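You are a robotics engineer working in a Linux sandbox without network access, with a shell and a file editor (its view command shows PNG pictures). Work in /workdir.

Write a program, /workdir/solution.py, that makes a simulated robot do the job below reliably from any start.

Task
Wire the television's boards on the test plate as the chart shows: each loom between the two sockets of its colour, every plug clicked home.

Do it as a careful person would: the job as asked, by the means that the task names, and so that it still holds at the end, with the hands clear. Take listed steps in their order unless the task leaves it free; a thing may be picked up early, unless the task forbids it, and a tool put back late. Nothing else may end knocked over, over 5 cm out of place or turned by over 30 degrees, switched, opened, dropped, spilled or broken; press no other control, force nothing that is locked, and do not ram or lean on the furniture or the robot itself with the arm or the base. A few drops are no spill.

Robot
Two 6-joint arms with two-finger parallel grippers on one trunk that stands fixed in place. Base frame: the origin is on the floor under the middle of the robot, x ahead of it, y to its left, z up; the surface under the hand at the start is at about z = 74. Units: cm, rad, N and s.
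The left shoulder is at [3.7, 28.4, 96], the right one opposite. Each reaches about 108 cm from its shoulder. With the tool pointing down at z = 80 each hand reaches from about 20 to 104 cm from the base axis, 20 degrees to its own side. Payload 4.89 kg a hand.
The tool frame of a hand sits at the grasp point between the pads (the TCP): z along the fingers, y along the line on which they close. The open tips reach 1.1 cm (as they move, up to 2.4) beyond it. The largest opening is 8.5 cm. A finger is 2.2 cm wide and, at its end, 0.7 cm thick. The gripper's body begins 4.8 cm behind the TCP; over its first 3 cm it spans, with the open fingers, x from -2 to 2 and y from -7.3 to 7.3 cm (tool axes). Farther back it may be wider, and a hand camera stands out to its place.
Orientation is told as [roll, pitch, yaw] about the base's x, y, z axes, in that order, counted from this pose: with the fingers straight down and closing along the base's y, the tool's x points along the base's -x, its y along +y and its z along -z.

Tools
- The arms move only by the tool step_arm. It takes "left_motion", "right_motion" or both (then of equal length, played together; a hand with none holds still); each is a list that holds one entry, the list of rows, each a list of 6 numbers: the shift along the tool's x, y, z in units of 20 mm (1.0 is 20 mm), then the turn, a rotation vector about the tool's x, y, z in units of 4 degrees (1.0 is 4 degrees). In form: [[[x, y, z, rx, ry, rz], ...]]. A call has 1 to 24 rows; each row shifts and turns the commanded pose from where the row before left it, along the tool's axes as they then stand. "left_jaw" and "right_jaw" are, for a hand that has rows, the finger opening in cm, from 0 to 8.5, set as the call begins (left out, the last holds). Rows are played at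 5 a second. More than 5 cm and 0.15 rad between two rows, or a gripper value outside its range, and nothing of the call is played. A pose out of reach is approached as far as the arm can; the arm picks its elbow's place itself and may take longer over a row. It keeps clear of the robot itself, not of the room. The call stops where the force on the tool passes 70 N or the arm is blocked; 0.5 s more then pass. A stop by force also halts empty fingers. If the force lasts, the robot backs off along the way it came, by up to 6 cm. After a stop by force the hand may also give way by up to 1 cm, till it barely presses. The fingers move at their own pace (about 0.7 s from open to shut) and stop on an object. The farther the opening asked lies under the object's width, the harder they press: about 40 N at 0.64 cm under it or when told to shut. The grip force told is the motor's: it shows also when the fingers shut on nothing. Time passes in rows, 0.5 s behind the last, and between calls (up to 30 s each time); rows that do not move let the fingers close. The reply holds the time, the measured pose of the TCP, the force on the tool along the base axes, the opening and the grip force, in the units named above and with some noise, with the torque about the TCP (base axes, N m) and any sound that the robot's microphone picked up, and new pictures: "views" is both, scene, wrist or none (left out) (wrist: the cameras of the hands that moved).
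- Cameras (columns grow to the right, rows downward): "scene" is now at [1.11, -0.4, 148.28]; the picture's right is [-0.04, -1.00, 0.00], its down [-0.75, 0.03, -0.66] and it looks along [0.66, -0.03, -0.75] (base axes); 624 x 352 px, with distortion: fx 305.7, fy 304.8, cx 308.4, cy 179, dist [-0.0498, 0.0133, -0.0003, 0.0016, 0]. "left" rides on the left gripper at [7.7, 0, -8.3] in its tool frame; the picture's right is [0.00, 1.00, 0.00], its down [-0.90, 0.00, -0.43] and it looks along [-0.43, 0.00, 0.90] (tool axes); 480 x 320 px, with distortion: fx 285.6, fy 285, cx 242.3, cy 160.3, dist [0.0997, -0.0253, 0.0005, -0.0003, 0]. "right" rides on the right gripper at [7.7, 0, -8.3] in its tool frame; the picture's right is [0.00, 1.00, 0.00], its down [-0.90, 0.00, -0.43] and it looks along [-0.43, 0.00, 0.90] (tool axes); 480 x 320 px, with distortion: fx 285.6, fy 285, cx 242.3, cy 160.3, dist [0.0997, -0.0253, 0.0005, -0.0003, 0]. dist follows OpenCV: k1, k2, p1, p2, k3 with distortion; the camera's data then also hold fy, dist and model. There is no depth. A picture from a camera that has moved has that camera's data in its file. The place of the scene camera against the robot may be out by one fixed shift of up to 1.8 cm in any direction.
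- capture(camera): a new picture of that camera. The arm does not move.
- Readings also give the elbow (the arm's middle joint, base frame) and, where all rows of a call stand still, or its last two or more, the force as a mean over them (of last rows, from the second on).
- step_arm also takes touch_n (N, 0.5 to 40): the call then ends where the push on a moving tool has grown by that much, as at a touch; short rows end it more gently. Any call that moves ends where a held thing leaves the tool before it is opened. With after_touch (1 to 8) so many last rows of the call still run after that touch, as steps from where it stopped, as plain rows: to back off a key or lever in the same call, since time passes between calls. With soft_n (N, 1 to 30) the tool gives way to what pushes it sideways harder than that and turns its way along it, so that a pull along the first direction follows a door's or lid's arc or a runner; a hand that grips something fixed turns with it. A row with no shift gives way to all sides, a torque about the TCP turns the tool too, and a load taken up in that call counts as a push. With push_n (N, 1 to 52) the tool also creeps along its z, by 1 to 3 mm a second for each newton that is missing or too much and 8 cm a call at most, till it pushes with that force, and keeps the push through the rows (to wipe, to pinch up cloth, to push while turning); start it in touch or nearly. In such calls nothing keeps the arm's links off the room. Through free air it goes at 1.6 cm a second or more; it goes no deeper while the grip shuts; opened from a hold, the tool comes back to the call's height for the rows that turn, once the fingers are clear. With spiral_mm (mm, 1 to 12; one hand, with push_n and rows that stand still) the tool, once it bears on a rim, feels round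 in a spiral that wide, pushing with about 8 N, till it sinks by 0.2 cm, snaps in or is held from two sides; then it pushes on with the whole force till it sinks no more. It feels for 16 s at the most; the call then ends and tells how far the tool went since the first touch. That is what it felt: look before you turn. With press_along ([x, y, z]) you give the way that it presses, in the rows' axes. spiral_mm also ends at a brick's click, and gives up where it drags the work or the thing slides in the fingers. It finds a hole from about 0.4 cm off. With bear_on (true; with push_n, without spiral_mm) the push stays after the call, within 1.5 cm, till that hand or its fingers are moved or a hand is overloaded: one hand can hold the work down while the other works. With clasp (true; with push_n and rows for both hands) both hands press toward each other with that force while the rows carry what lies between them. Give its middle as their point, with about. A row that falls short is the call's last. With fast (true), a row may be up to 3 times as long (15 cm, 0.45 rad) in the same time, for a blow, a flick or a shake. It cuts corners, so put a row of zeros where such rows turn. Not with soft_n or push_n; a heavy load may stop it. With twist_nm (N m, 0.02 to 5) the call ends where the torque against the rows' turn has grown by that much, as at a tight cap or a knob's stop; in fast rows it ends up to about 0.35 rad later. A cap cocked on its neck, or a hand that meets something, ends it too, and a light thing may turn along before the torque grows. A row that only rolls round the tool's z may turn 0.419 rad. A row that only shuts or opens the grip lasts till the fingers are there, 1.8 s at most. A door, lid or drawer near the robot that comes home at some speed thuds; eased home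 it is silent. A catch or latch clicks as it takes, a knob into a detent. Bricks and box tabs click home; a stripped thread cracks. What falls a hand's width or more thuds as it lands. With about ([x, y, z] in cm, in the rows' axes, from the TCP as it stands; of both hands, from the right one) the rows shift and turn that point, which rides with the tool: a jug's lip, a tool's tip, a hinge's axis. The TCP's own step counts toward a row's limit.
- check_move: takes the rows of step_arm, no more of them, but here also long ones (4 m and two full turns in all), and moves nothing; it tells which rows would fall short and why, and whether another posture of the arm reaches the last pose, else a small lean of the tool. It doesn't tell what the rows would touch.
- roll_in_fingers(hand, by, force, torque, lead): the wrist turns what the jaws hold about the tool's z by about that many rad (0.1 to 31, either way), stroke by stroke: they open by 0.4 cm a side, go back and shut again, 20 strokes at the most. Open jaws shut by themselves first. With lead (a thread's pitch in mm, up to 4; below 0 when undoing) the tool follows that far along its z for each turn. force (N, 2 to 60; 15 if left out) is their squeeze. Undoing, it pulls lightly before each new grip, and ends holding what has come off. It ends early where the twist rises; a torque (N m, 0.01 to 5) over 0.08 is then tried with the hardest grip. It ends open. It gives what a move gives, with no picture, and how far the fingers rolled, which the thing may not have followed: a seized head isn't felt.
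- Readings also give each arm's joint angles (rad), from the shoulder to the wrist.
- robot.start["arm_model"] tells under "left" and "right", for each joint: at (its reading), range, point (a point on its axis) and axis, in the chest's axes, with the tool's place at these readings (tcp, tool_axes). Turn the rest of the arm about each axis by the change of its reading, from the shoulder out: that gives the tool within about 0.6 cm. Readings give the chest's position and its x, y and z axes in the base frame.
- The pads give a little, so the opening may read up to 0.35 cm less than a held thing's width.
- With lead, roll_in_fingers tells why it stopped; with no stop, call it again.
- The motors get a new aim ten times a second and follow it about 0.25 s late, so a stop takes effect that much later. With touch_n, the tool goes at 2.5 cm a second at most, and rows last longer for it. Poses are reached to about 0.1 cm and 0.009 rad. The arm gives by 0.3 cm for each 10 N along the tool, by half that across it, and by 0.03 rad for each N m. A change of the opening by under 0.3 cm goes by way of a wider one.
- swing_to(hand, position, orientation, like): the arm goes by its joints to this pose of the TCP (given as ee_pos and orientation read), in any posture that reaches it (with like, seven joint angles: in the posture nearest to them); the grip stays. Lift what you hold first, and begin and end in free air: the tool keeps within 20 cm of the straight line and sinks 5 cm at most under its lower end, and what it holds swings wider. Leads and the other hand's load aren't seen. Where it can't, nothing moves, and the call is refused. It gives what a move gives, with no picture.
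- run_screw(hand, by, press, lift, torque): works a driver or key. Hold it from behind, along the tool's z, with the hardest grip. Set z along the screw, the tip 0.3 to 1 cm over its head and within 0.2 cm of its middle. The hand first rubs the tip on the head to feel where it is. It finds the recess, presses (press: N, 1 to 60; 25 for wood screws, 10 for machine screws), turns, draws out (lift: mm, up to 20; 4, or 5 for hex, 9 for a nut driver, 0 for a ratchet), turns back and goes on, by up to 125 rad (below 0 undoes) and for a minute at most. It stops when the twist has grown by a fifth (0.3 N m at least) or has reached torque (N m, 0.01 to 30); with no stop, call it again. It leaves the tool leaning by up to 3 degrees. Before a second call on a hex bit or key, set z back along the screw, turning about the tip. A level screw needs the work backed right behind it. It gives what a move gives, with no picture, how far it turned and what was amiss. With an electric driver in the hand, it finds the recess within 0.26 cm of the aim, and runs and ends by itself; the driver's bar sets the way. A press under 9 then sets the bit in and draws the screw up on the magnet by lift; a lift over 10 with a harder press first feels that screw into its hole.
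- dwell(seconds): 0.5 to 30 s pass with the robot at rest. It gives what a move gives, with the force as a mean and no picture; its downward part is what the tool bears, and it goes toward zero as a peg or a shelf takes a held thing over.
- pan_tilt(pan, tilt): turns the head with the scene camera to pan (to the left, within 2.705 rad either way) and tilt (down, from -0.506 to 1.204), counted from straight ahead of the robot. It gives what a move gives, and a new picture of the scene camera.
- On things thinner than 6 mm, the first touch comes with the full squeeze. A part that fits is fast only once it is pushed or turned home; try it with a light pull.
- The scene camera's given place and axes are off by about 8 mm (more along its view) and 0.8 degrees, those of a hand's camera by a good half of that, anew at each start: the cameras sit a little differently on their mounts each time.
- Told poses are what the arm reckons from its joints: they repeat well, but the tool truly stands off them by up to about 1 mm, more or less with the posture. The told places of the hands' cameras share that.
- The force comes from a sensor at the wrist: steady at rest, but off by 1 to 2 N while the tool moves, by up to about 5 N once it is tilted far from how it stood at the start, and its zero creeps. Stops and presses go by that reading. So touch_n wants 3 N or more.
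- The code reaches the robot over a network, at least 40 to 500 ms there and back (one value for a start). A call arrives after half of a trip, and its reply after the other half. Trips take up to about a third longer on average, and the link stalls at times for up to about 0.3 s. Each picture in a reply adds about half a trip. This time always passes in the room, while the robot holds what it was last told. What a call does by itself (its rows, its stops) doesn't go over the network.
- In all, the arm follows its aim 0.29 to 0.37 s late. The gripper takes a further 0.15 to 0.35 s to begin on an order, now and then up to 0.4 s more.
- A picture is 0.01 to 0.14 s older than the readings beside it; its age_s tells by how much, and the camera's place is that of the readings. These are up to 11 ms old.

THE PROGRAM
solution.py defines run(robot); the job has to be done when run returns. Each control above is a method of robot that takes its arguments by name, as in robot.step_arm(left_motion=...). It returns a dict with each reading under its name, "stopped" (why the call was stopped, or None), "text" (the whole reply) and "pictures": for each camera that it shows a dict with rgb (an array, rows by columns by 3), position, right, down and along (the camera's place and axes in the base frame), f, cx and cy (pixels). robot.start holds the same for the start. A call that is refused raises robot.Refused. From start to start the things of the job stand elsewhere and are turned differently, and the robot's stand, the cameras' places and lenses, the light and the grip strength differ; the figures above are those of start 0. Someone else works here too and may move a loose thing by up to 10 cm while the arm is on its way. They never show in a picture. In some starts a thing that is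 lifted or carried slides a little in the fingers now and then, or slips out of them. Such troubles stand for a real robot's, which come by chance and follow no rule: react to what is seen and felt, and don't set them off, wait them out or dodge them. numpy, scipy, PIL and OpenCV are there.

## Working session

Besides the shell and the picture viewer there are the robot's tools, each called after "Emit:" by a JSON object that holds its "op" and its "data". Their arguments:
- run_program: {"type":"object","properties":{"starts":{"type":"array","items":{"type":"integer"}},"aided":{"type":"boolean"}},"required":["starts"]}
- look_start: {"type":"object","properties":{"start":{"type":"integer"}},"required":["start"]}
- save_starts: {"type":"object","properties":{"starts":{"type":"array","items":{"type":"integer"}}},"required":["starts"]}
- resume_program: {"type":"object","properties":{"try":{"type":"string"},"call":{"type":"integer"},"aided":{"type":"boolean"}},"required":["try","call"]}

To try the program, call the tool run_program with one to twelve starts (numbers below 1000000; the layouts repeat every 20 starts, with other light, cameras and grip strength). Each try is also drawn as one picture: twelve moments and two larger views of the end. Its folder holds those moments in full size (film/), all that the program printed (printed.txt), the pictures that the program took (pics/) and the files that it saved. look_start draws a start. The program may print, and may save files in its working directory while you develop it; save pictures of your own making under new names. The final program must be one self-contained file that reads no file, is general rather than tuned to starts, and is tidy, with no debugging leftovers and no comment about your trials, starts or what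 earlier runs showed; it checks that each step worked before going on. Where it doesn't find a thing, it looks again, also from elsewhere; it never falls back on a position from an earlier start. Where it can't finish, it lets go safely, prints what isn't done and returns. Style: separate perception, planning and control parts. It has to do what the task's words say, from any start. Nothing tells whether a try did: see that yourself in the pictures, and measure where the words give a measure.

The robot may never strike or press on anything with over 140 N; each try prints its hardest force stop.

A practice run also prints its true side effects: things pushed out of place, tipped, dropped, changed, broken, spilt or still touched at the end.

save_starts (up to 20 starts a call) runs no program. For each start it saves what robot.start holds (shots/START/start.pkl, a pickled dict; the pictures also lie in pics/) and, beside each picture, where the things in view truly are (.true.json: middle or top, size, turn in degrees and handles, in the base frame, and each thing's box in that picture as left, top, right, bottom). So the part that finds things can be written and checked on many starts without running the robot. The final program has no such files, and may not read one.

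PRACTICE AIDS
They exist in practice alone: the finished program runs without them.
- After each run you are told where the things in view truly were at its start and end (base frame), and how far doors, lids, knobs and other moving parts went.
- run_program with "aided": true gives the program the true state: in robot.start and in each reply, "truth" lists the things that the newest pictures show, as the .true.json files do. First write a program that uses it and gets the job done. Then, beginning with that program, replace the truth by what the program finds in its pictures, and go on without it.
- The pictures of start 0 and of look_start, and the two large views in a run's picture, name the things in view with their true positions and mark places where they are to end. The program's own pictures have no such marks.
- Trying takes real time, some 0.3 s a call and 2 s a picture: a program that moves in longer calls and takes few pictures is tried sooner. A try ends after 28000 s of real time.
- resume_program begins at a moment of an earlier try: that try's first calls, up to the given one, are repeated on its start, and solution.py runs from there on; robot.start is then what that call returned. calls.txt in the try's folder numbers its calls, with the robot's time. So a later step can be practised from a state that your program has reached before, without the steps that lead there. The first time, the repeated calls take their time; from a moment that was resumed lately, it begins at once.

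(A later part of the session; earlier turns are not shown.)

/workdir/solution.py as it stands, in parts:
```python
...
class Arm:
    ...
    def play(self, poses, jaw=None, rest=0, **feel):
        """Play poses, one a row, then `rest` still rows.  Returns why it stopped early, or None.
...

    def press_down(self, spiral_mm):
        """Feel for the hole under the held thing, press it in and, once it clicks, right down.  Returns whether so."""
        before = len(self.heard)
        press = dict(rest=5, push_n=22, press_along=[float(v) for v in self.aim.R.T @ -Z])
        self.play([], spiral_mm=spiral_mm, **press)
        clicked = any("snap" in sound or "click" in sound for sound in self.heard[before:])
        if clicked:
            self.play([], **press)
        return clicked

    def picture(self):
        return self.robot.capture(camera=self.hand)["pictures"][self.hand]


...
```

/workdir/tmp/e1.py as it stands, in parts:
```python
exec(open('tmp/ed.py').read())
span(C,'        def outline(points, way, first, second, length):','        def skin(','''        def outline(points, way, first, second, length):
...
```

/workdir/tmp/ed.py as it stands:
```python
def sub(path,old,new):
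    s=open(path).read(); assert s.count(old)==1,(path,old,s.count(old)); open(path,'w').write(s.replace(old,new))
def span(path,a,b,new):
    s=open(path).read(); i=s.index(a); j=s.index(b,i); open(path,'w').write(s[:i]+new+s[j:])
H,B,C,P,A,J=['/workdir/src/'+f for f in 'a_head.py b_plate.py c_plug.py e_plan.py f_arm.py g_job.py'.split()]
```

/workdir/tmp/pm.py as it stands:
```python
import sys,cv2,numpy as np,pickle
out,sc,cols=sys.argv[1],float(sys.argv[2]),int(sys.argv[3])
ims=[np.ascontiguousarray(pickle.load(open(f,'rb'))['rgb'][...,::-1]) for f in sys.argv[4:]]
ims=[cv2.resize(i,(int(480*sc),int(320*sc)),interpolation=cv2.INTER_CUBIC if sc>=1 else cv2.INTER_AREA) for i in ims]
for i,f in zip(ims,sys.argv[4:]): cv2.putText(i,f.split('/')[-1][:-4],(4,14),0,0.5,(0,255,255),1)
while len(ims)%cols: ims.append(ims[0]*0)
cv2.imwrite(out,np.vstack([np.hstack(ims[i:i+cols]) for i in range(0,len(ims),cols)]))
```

```bash
cd /workdir; grep -n "first_plug red" runs/075_start31407/log.txt | head -3; n=$(grep -n "first_plug yellow" runs/075_start31407/log.txt | head -1 | cut -d: -f1); tail -n +$n runs/075_start31407/log.txt | grep -v "check:" | head -120 | cut -c1-230
```

```text
133:[251] first_plug red
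144:[283] first_plug red
169:[319] first_plug red
[204] first_plug yellow
[209] untangle left yellow
   untangle -> False
   plan_first P([2.46 23.60 0.50] a[-0.26 -0.97 0] n[0 0 1.00]) twin [0 4.62 -0.03] (0, 8.5) swing 0 top 23
   plan_first P([2.43 23.70 0.50] a[-0.27 -0.96 0] n[0 0 1.00]) twin [0 4.59 0.01] (0, 8.5) swing 0 top 23
[215] close_on left P([2.43 23.70 0.50] a[-0.27 -0.96 0] n[0 0 1.00]) G(slant55 at[0.40 0 0.04] play0.65 c0.12)
   creep left False from [0.26 1.19 0.87] to [0.05 -0.02 0.02] force [0.80 0 3.80] -> [0.60 -0.50 4.60] open 3.11 goal z 76.27 low 74.03 []
   opening 1.79 off [0.05 -0.02 0.02]
   hang [-0.17 5.20 -12.50] [[9.28 18.58 19.33] y-179 t0, [9.10 23.78 6.83] y-179 t14]
[223] plug_in left yellow 0 G(slant55 at[0.40 0 0.04] play0.65 c0.12)
   refine 0.71 by [0 -0.03 0.02] [0 0 0] P([9.31 13.99 5.81] a[0 0 -1.00] n[-1.00 0 0]) truth [[9.25 13.98 5.83] y-179 t1]
   press (4,) True went [-0.03 -0.05 -1.14] force [-5.10 2.20 22.10] opening 1.79
   truth [[9.40 22.98 1.43] y-179 t0, [9.45 13.98 3.23] y-179 t1]
[230] second_plug yellow
[230] look_closely left yellow [87.80 21.52 75.32]
   look_closely -> [P([9.39 22.96 1.33] a[0.02 0 -1.00] n[1.00 0.05 0.02]) [. .]]
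   truth [[9.40 22.98 1.43] y-179 t0, [9.45 13.98 3.23] y-179 t0]
   refine 0.74 by [0.02 0 0] [0 1.00 1.00] P([9.41 22.96 1.33] a[0.05 0.01 -1.00] n[1.00 0.03 0.05]) truth [[9.40 22.98 1.43] y-179 t0]
[240] close_on left P([9.41 22.96 1.33] a[0.05 0.01 -1.00] n[-1.00 -0.03 -0.05]) G(slant62 at[0.25 0 0.01] play0.65 c0.06)
   creep left False from [-0.76 -0.12 1.24] to [-0.05 0.06 0.06] force [1.20 -0.40 -1.80] -> [1.20 -0.40 -0.70] open 3.11 goal z 77.37 low 74.81 []
   opening 1.79 off [-0.05 0.06 0.06]
[244] plug_in left yellow 1 G(slant62 at[0.25 0 0.01] play0.65 c0.06)
   refine 0.70 by [0 0 -0.03] [1.00 0 0] P([1.21 7.96 5.77] a[0 -0.01 -1.00] n[-1.00 0 0]) truth [[1.22 8.02 5.73] y-179 t3]
   press (4,) True went [-0.14 0 -0.99] force [-5.80 3.20 21.70] opening 1.79
   truth [[1.22 8.02 3.23] y-179 t2, [9.45 13.98 3.23] y-179 t0]
[251] first_plug red
[254] untangle left red
   untangle -> False
   plan_first P([-16.49 24.30 0.50] a[0.22 -0.98 0] n[0 0 1.00]) twin [0 -4.58 0.01] (-0.3, -9.0) swing 0 top 23
   plan_first P([-16.52 24.48 0.50] a[0.23 -0.97 0] n[0 0 1.00]) twin [0 -4.60 0.05] (-0.3, -9.0) swing 0 top 23
[260] close_on left P([-16.52 24.48 0.50] a[0.23 -0.97 0] n[0 0 1.00]) G(slant55 at[0.40 0 -0.16] play0.50 c0.21)
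   creep left False from [-0.30 1.18 0.83] to [0.01 0.03 -0.04] force [1.60 -0.60 3.40] -> [0.60 -0.60 3.50] open 3.44 goal z 76.26 low 73.97 []
   opening 2.41 off [0.02 0.05 0]
   hang [0.68 -4.60 -13.00] [[-7.90 2.97 19.23] y-179 t1, [-7.23 -1.64 6.23] y-174 t16]
   TROUBLE in first_plug the left arm was stopped: what it held has slipped
[268] let_go
[283] first_plug red
[286] untangle left red
   untangle -> False
   plan_first P([-23.59 29.77 0.50] a[-0.64 0.76 0] n[0 0 1.00]) twin [0 -0.21 -11.30] (-0.3, -9.0) None
[286] lay_ready left red [P([-23.59 29.77 0.50] a[-0.64 0.76 0] n[0 0 1.00]) P([-16.47 21.00 0.50] a[0.36 -0.93 0] n[0 0 1.00])] [-0.30 -9.00]
[287] look_closely left red [61.94 19.89 74.47]
   look_closely -> [P([-16.39 21.24 0.71] a[0.32 -0.93 -0.16] n[-0.08 -0.19 0.98]) [. .]]
   truth [[-16.41 21.21 0.73] y-118 t82, [-23.57 30.05 0.53] y150 t90]
[293] shift_plug 2
[295] close_on left P([-16.39 21.24 0.71] a[0.32 -0.93 -0.16] n[-0.08 -0.19 0.98]) G(slant0 at[-0.40 0 -2.75] play0.55 c0.61)
   creep left False from [-0.12 -0.33 1.48] to [0.08 0.08 0.03] force [-0.20 0 -0.70] -> [0.40 -0.60 -0.50] open 1.51 goal z 77.08 low 74.34 []
   opening 0.36 off [0.08 0.08 0.04]
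   creep left False from [-0.06 -0.03 1.02] to [0.02 -0.02 0.06] force [-0.90 0 0.50] -> [-1.60 -0.40 3.70] open 0.36 goal z 76.48  []
   shift_plug -> P([-17.54 22.54 0.50] a[-0.71 -0.71 0] n[0 0 1.00])
   truth [[-17.50 22.52 0.93] y-133 t88, [-23.47 29.85 0.53] y69 t90]
[303] look_closely left red [54.77 28.63 74.47]
   look_closely -> [P([-23.48 29.82 0.50] a[-0.70 0.71 0] n[0 0 1.00]) [. .]]
   truth [[-17.50 22.52 0.93] y-133 t88, [-23.47 29.85 0.53] y69 t90]
[309] shift_plug 2
[311] close_on left P([-23.48 29.82 0.50] a[-0.70 0.71 0] n[0 0 1.00]) G(slant0 at[-0.40 0 -2.75] play0.55 c0.61)
   creep left False from [-0.06 0.02 1.50] to [0.01 -0.10 0.03] force [0.10 -0.60 0.60] -> [-0.50 -0.80 0.80] open 1.48 goal z 76.48 low 74.06 []
   opening 0.36 off [0.01 -0.10 0.01]
   creep left False from [-0.03 0.05 0.98] to [-0.03 0.06 0.02] force [-0.80 -0.60 0] -> [0 -0.40 0.40] open 0.36 goal z 76.48  []
   shift_plug -> P([-21.50 26.50 0.50] a[-0.71 -0.71 0] n[0 0 1.00])
   truth [[-13.67 30 0.53] y-52 t86, [-21.58 26.54 0.53] y-178 t90]
[319] first_plug red
[322] untangle left red
   untangle -> False
   plan_first P([-21.68 26.35 0.50] a[-0.75 -0.66 0] n[0 0 1.00]) twin [0 -2.57 -8.23] (-0.3, -9.0) None
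[322] lay_ready left red [P([-21.68 26.35 0.50] a[-0.75 -0.66 0] n[0 0 1.00]) P([-13.79 29.83 0.50] a[0.63 -0.78 0] n[0 0 1.00])] [-0.30 -9.00]
[323] look_closely left red [56.71 25.21 74.47]
   look_closely -> [P([-21.70 26.47 0.50] a[-0.75 -0.66 0] n[0 0 1.00]) [. .]]
   truth [[-13.67 30 0.53] y-52 t86, [-21.58 26.54 0.53] y-178 t90]
[329] shift_plug 2
[331] close_on left P([-21.70 26.47 0.50] a[-0.75 -0.66 0] n[0 0 1.00]) G(slant0 at[-0.40 0 -2.75] play0.55 c0.61)
   creep left False from [0 0 1.50] to [-0.01 0 -0.03] force [-0.10 -0.20 0.40] -> [-0.40 -0.70 0.10] open 1.51 goal z 76.48 low 74.00 []
   opening 0.36 off [0.01 0 -0.01]
   creep left False from [0.04 -0.03 0.96] to [-0.02 0.03 0.03] force [0.30 0 -0.30] -> [-0.10 0.10 0.30] open 0.36 goal z 76.48  []
   shift_plug -> P([-21.50 26.50 0.50] a[0.50 -0.87 0] n[0 0 1.00])
   truth [[-22.94 34.74 0.53] y21 t86, [-21.58 26.54 0.53] y-99 t90]
[339] look_closely left red [64.58 28.73 74.47]
   look_closely -> [None [. . .]]
   truth [[-22.94 34.74 0.53] y21 t86, [-21.58 26.54 0.53] y-99 t90]
[349] first_plug red
[353] untangle left red
   untangle -> False
   plan_first P([-21.63 26.38 0.50] a[0.45 -0.89 0] n[0 0 1.00]) twin [0 -2.22 -7.95] (-0.3, -9.0) None
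[353] lay_ready left red [P([-21.63 26.38 0.50] a[0.45 -0.89 0] n[0 0 1.00]) P([-23.21 34.48 0.50] a[0.94 0.33 0] n[0 0 1.00])] [-0.30 -9.00]
[355] look_closely left red [55.13 33.33 74.47]
   look_closely -> [P([-23.05 34.67 0.54] a[0.93 0.36 -0.08] n[0.08 0.01 1.00]) [. .]]
   truth [[-22.94 34.74 0.53] y21 t86, [-21.58 26.54 0.53] y-99 t90]
[361] shift_plug 2
   TROUBLE in shift_plug the plug lies where neither it nor its lead can be taken
   TROUBLE in lay_ready the plug lies where neither it nor its lead can be taken
   TROUBLE in first_plug the plug lies where neither it nor its lead can be taken
[379] let_go
[379] first_plug red
[382] untangle left red
   untangle -> False
   plan_first P([-21.60 26.38 0.50] a[0.45 -0.89 0] n[0 0 1.00]) twin [0 -2.26 -7.94] (-0.3, -9.0) None
[382] lay_ready left red [P([-21.60 26.38 0.50] a[0.45 -0.89 0] n[0 0 1.00]) P([-23.18 34.49 0.50] a[0.94 0.34 0] n[0 0 1.00])] [-0.30 -9.00]
[384] look_closely left red [55.17 33.34 74.47]
   look_closely -> [P([-23.06 34.67 0.50] a[0.94 0.34 0] n[0 0 1.00]) [. .]]
   truth [[-22.94 34.74 0.53] y21 t86, [-21.58 26.54 0.53] y-99 t90]
[390] shift_plug 2
   TROUBLE in shift_plug the plug lies where neither it nor its lead can be taken
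   TROUBLE in lay_ready the plug lies where neither it nor its lead can be taken
   TROUBLE in first_plug the plug lies where neither it nor its lead can be taken
[402] let_go
[402] first_plug red
[405] untangle left red
   untangle -> False
   plan_first P([-21.61 26.39 0.50] a[0.44 -0.90 0] n[0 0 1.00]) twin [0 -2.18 -7.98] (-0.3, -9.0) None
[405] lay_ready left red [P([-21.61 26.39 0.50] a[0.44 -0.90 0] n[0 0 1.00]) P([-23.19 34.51 0.50] a[0.94 0.34 0] n[0 0 1.00])] [-0.30 -9.00]
[407] look_closely left red [55.15 33.36 74.47]
   look_closely -> [P([-23.08 34.70 0.55] a[0.93 0.37 -0.07] n[0.07 0.01 1.00]) [. .]]
   truth [[-22.94 34.74 0.53] y21 t86, [-21.58 26.54 0.53] y-99 t90]
[413] shift_plug 2
   TROUBLE in shift_plug the plug lies where neither it nor its lead can be taken
   TROUBLE in lay_ready the plug lies where neither it nor its lead can be taken
   TROUBLE in first_plug the plug lies where neither it nor its lead can be taken
[431] let_go
[431] first_plug red
[434] untangle left red
```

```bash
cd /workdir && for s in 179 163 167 172; do echo == $s; grep -A1 "press (" runs/075_start$s/log.txt | grep -v '^--' | cut -c1-150 | paste - - | sed 's/  */ /g'; done; grep -h "^      \[" runs/075*/log.txt | grep -v check: | cut -c13-170 | sed 's/[0-9.]\+/N/g' | sort | uniq -c | sort -rn | head
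```

```text
== 179
 press (4,) True went [-0.09 0.03 -0.94] force [-5.80 -2.20 20.40] opening 2.81	 truth [[4.94 -0.53 3.32] y179 t0, [5.93 7.97 2.12] y178 t4]
 press (4,) True went [-0.10 0.05 -0.98] force [-6.30 -2.90 20.80] opening 2.81	 truth [[4.94 -0.53 3.32] y179 t0, [-2.45 -5.55 3.32] y-180 t4]
 press (4,) True went [-0.23 -0.05 -1.06] force [-6.10 -2.80 21.90] opening 1.48	 truth [[5.18 -21.93 1.52] y178 t29, [5.36 -9.03 3.32] y178 t3]
 press (4,) True went [-0.08 -0.11 -0.84] force [-6.50 -1.90 22.40] opening 1.48	 truth [[-7.54 -10.76 3.42] y-180 t10, [5.46 -9.03 3.42] y178 t2]
 press (4,) True went [-0.13 -0.03 -0.97] force [-6.80 -1.40 21.60] opening 2.09	 truth [[4.79 -25.13 1.42] y-179 t0, [4.47 -16.03 3.32] y180 t1]
 press (4,) True went [-0.04 0.02 -0.89] force [-6.00 -1.70 21.30] opening 2.09	 truth [[-5.03 -15.85 3.32] y-180 t1, [4.47 -16.03 3.32] y179 t0]
 press (4,) True went [-0.11 0.04 -0.96] force [-5.40 -0.70 21.10] opening 1.80	 truth [[9.60 22.27 1.52] y-180 t3, [9.32 13.97 3.32] y180 t1]
 press (4,) True went [0.02 0.04 -0.98] force [-6.70 1.70 21.70] opening 1.80	 truth [[1.13 7.96 3.32] y-179 t1, [9.32 13.97 3.32] y180 t0]
 press (4,) True went [-0.14 -0.05 -1.01] force [-2.00 1.10 20.70] opening 2.41	 truth [[-7.57 7.94 3.32] y-180 t1, [-7.36 -1.46 4.12] y-178 t6]
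 press (4,) True went [0.09 -0.01 -0.84] force [-5.70 1.80 22.90] opening 2.41	 truth [[-7.57 7.94 3.32] y-180 t0, [-7.56 -0.56 3.42] y-180 t1]
== 163
 press (4,) True went [0.03 0.05 -1.27] force [-2.10 -3.80 20.30] opening 2.81	 truth [[4.96 -0.56 3.28] y-180 t1, [5.86 7.94 2.08] y178 t2]
 press (4,) True went [-0.01 0.03 -1.18] force [-2.00 -1.50 20] opening 2.81	 truth [[4.96 -0.56 3.28] y-180 t0, [-2.54 -5.55 3.28] y-179 t1]
 press (4,) True went [-0.25 0 -1.05] force [-2.70 -2.90 20.60] opening 1.51	 truth [[5.25 -22.06 1.48] y177 t28, [5.35 -9.06 3.28] y179 t4]
 press (4,) True went [-0.06 0.03 -0.90] force [-5.70 -3.30 20.80] opening 1.51	 truth [[-7.55 -10.55 3.28] y-180 t2, [5.45 -9.06 3.38] y179 t2]
 press (4,) True went [-0.18 0.09 -1.07] force [-5.60 -3.60 20.60] opening 2.12	 truth [[4.84 -25.36 1.48] y-179 t2, [4.45 -16.06 3.28] y179 t1]
 press (4,) True went [0 -0.04 -1.06] force [-5.90 -4.10 20.90] opening 2.09	 truth [[-5.05 -15.85 3.28] y-179 t1, [4.45 -16.06 3.28] y179 t0]
 press (4,) True went [-0.15 -0.06 -1.05] force [-6.20 1.50 21.10] opening 1.80	 truth [[9.57 22.94 1.38] y180 t0, [9.37 13.94 3.28] y-179 t0]
 press (4,) True went [-0.03 0.01 -1.12] force [-6.20 2.70 21.60] opening 1.80	 truth [[1.16 7.94 3.28] y-179 t1, [9.37 13.94 3.28] y-179 t0]
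 press (4,) True went [-0.19 0.01 -1.28] force [-4.70 2.10 20.20] opening 2.41	 truth [[-7.54 7.95 3.28] y-180 t2, [-7.04 -0.85 4.08] y-176 t1]
 press (4,) True went [-0.01 -0.07 -1.03] force [-5.50 3.30 22.00] opening 2.41	 truth [[-7.54 7.95 3.28] y-180 t0, [-7.54 -0.55 3.28] y-180 t1]
== 167
 press (4,) True went [0.01 0.06 -1.04] force [-2.40 -3.30 20.70] opening 2.79	 truth [[4.94 -0.55 3.19] y179 t1, [5.83 8.16 1.99] y179 t1]
 press (4,) True went [0 0.10 -1.03] force [-3.30 -3.00 21.40] opening 2.79	 truth [[4.94 -0.55 3.19] y179 t0, [-2.56 -5.55 3.19] y-179 t2]
 press (4,) True went [-0.08 0.03 -0.96] force [-4.30 -3.20 20.30] opening 1.49	 truth [[5.55 -21.95 1.39] y-180 t26, [5.44 -9.05 3.19] y-180 t0]
 press (4,) True went [-0.01 0.08 -0.96] force [-7.30 -3.90 22.50] opening 1.52	 truth [[-7.56 -10.55 3.19] y180 t1, [5.44 -9.05 3.19] y180 t0]
 press (4,) True went [-0.02 -0.04 -1.05] force [-6.20 -3.40 21.20] opening 2.08	 truth [[7.65 -24.24 1.19] y-158 t34, [4.74 -16.05 3.29] y-180 t14]
 press (4,) True went [0 0.02 -1.08] force [-3.70 -2.60 21.20] opening 2.08	 truth [[-5.06 -15.85 3.19] y-180 t2, [4.54 -15.95 3.39] y179 t5]
 press (4,) True went [-0.17 0 -1.11] force [-7.60 0.60 21.30] opening 1.80	 truth [[9.52 23.06 1.39] y-180 t1, [9.33 13.96 3.19] y-178 t0]
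 press (4,) True went [0.02 0.02 -1.06] force [-7.00 2.70 21.50] opening 1.80	 truth [[1.13 7.95 3.19] y-180 t1, [9.33 13.96 3.19] y-178 t0]
 press (4,) True went [-0.10 -0.01 -1.12] force [-5.00 1.70 20.90] opening 2.39	 truth [[-7.57 7.95 3.19] y-179 t1, [-7.16 -1.35 3.99] y-177 t3]
 press (4,) True went [0.08 0.06 -1.07] force [-6.10 2.80 20.70] opening 2.39	 truth [[-7.57 7.95 3.19] y-179 t0, [-7.56 -0.55 3.29] y-179 t2]
== 172
 press (4,) True went [-0.13 -0.06 -1.09] force [-6.80 -5.40 20.90] opening 2.82	 truth [[4.97 -0.47 3.27] y180 t1, [5.98 7.92 2.07] y179 t7]
 press (4,) True went [0.02 0.09 -1.03] force [-8.00 -4.30 20.70] opening 2.82	 truth [[4.97 -0.47 3.27] y180 t0, [-2.54 -5.46 3.27] y-179 t2]
 press (4,) True went [-0.24 0.06 -1.15] force [-8.00 -4.60 20.30] opening 1.47	 truth [[5.43 -21.97 1.47] y-180 t27, [5.45 -8.97 3.27] y179 t3]
 press (4,) True went [-0.06 0.19 -1.13] force [-6.50 -4.70 20.70] opening 1.54	 truth [[-7.55 -10.45 3.27] y178 t1, [5.45 -8.97 3.37] y179 t2]
 press (4,) True went [-0.23 0.03 -1.00] force [-7.90 -3.00 21.80] opening 2.11	 truth [[4.62 -25.17 1.47] y-180 t3, [4.44 -15.97 3.27] y179 t2]
 press (4,) True went [-0.09 0.09 -1.01] force [-8.30 -4.30 22.70] opening 2.08	 truth [[-5.06 -15.75 3.27] y179 t1, [4.44 -15.97 3.27] y179 t0]
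 press (4,) True went [-0.11 -0.02 -1.04] force [-6.30 -1.00 22.70] opening 1.79	 truth [[9.51 22.92 1.37] y-180 t0, [9.39 14.02 3.27] y179 t1]
 press (4,) True went [-0.11 0.01 -0.96] force [-6.30 1.20 21.70] opening 1.79	 truth [[1.18 8.03 3.27] y-180 t1, [9.39 14.02 3.27] y179 t0]
 press (4,) True went [-0.08 0.01 -1.03] force [-4.10 0.50 21.70] opening 2.40	 truth [[-7.52 8.05 3.27] y-180 t0, [-7.14 -1.45 4.07] y-176 t5]
 press (4,) True went [-0.08 -0.06 -0.93] force [-4.80 1.10 21.10] opening 2.40	 truth [[-7.52 8.05 3.27] y-180 t0, [-7.53 -0.45 3.27] y-179 t0]
      1 ['stopped in row N (left hand): the held thing left the tool; the commanded pose is now the measured one']
      1 ["stopped in row N (left hand): the force on the tool changed by as much as was asked; the commanded pose now lies on the row's line, as far along as the tool
      1 'stopped in row N (right hand): the held thing left the tool; the commanded pose is now the measured one']
```

```bash
cd /workdir && python3 - <<'E'
exec(open('tmp/ed.py').read())
span(A,'''    def press_down(''','''    def picture(''','''    def press_down(self, spiral_mm):
        """Feel for the hole under the held thing and press it in.  Returns whether it clicked."""
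        before = len(self.heard)
        self.play([], rest=5, push_n=22, spiral_mm=spiral_mm, press_along=[float(v) for v in self.aim.R.T @ -Z])
        return any("snap" in sound or "click" in sound for sound in self.heard[before:])

''')
E
cp final_v7.py solution.py; d=runs/075_start31407; ls $d/p2[5-9]*.pkl $d/p3[0-6]*.pkl | xargs -n1 basename | tr '\n' ' '; python3 tmp/pm.py tmp/m.png 1 3 $(ls $d/p2[5-9]*.pkl $d/p3[0-5]*.pkl | grep -v "p25[78]\|shift" | head -15); sed -n 262,286p $d/calls.txt | tr '\n' ';'
```

```text
p254_look_over.pkl p258_r_first_plug.pkl p267_r_hang.pkl p286_look_over.pkl p290_r_look_closely.pkl p293_r_look_closely.pkl p303_r_lay_ready.pkl p306_r_look_closely.pkl p309_r_look_closely.pkl p319_r_lay_ready.pkl p322_look_over.pkl p326_r_look_closely.pkl p329_r_look_closely.pkl p339_r_lay_ready.pkl p343_r_look_closely.pkl p346_r_look_closely.pkl p349_r_look_closely.pkl p353_look_over.pkl p358_r_look_closely.pkl p361_r_look_closely.pkl 262 500.4 s step_arm;263 502.7 s step_arm;264 507.8 s step_arm;265 513.3 s step_arm;266 517.2 s step_arm;267 517.3 s capture;268 521.9 s step_arm;269 524.0 s step_arm;270 525.9 s step_arm;271 527.9 s step_arm;272 529.8 s step_arm;273 531.7 s step_arm;274 533.6 s step_arm;275 535.6 s step_arm;276 537.5 s step_arm;277 539.4 s step_arm;278 541.3 s step_arm;279 543.2 s step_arm;280 545.1 s step_arm;281 546.9 s step_arm;282 549.2 s step_arm;283 551.6 s step_arm;284 551.7 s check_move;285 554.6 s step_arm;286 554.7 s capture;
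```

View /workdir/tmp/m.png

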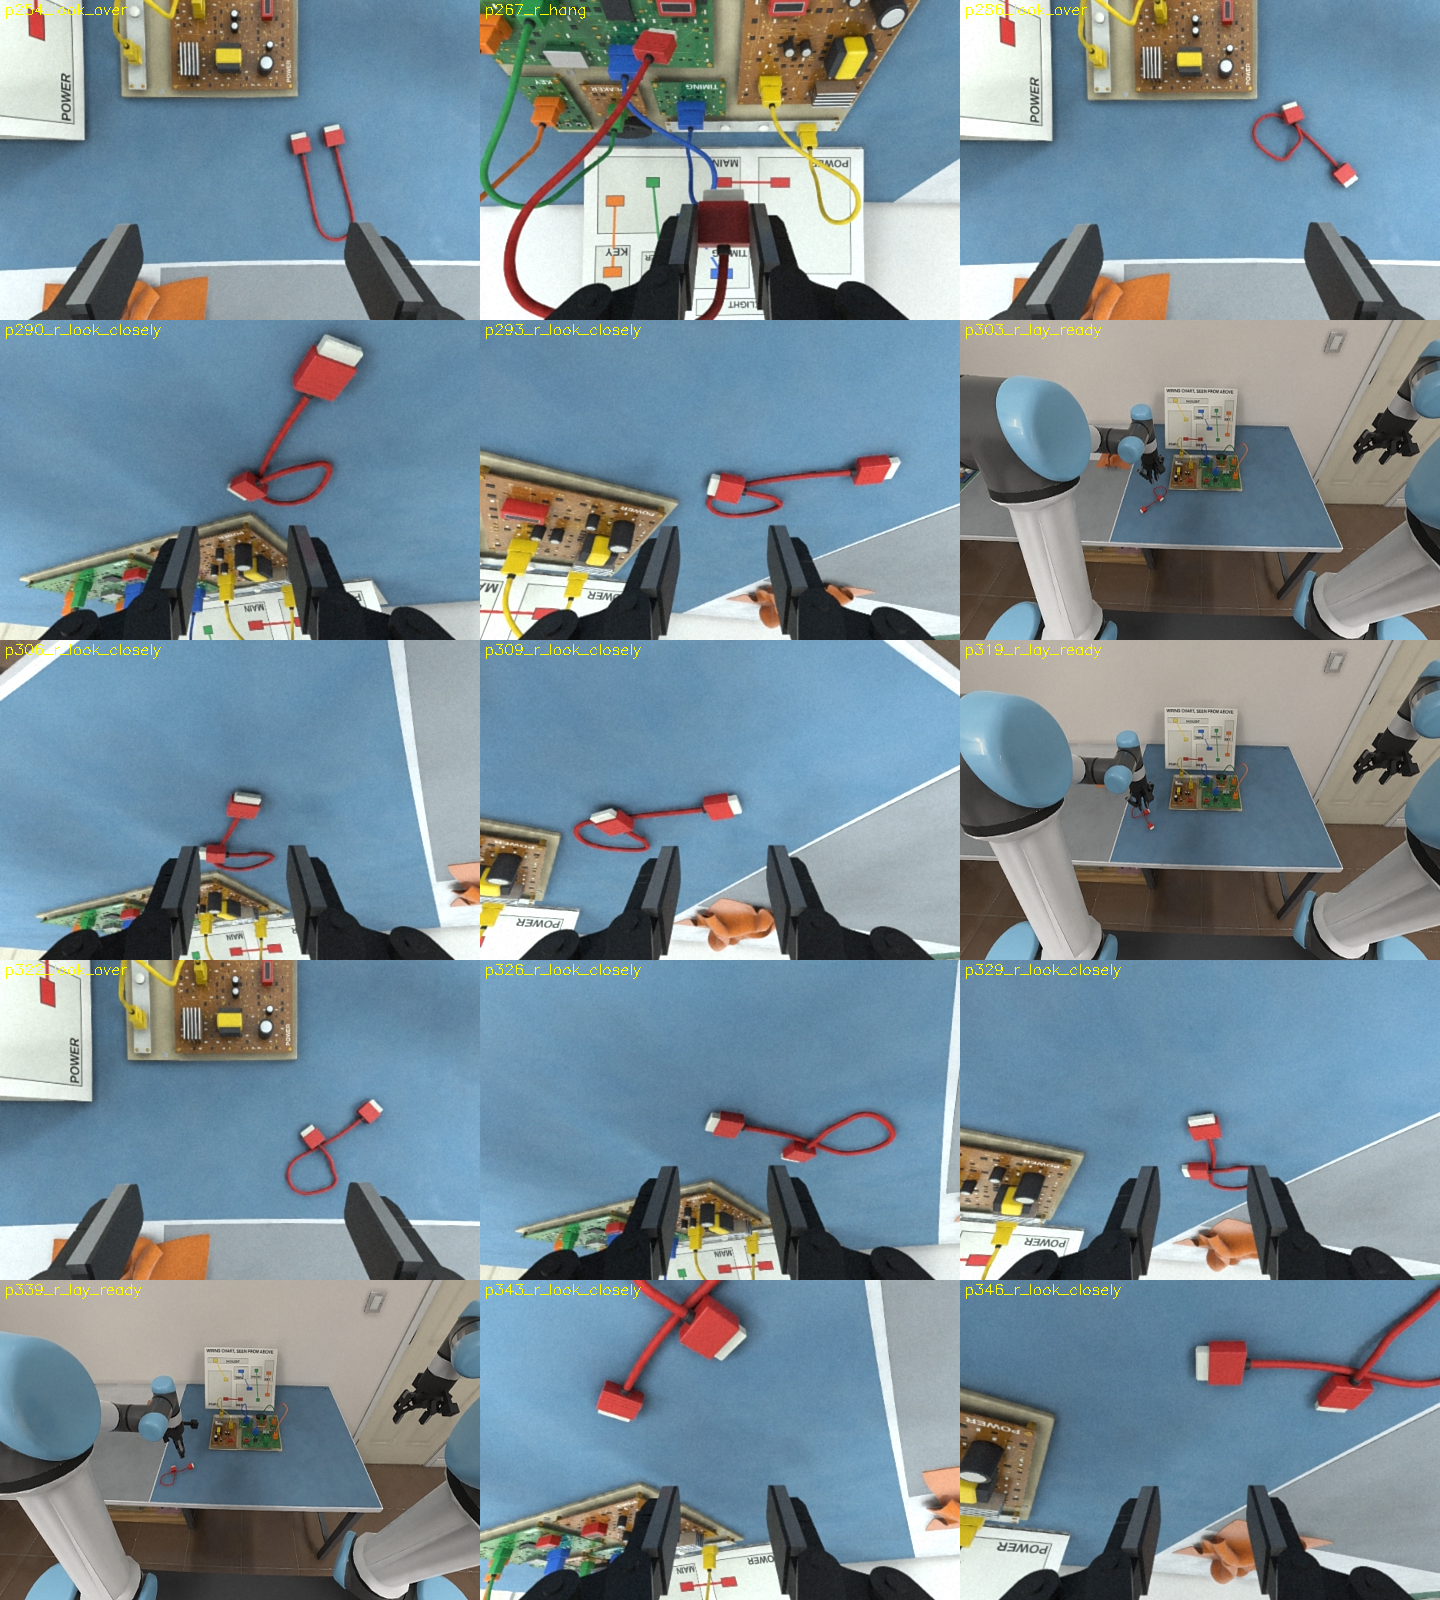

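```bash
cd /workdir; ls; wc -l src/*.py; cat build.sh
```

```text
am.py
body.py
body_collect.py
build.sh
dev.py
exp_common.py
final_v6.py
final_v7.py
final_v8.py
lib0.py
pics
runs
shots
solution.py
src
src_v1
src_v2
src_v3
src_v4
src_v5
src_v6
src_v7
src_v8
start0
tmp
  111 src/a_head.py
  225 src/b_plate.py
  396 src/c_plug.py
  507 src/e_plan.py
  128 src/f_arm.py
  499 src/g_job.py
 1866 total
#!/bin/sh
# ./build.sh [extra files]: concatenates the sources
cd /workdir && cat src/*.py "$@" > solution.py && python -m pyflakes solution.py 2>/dev/null; python -c "import ast;ast.parse(open('/workdir/solution.py').read())"
```

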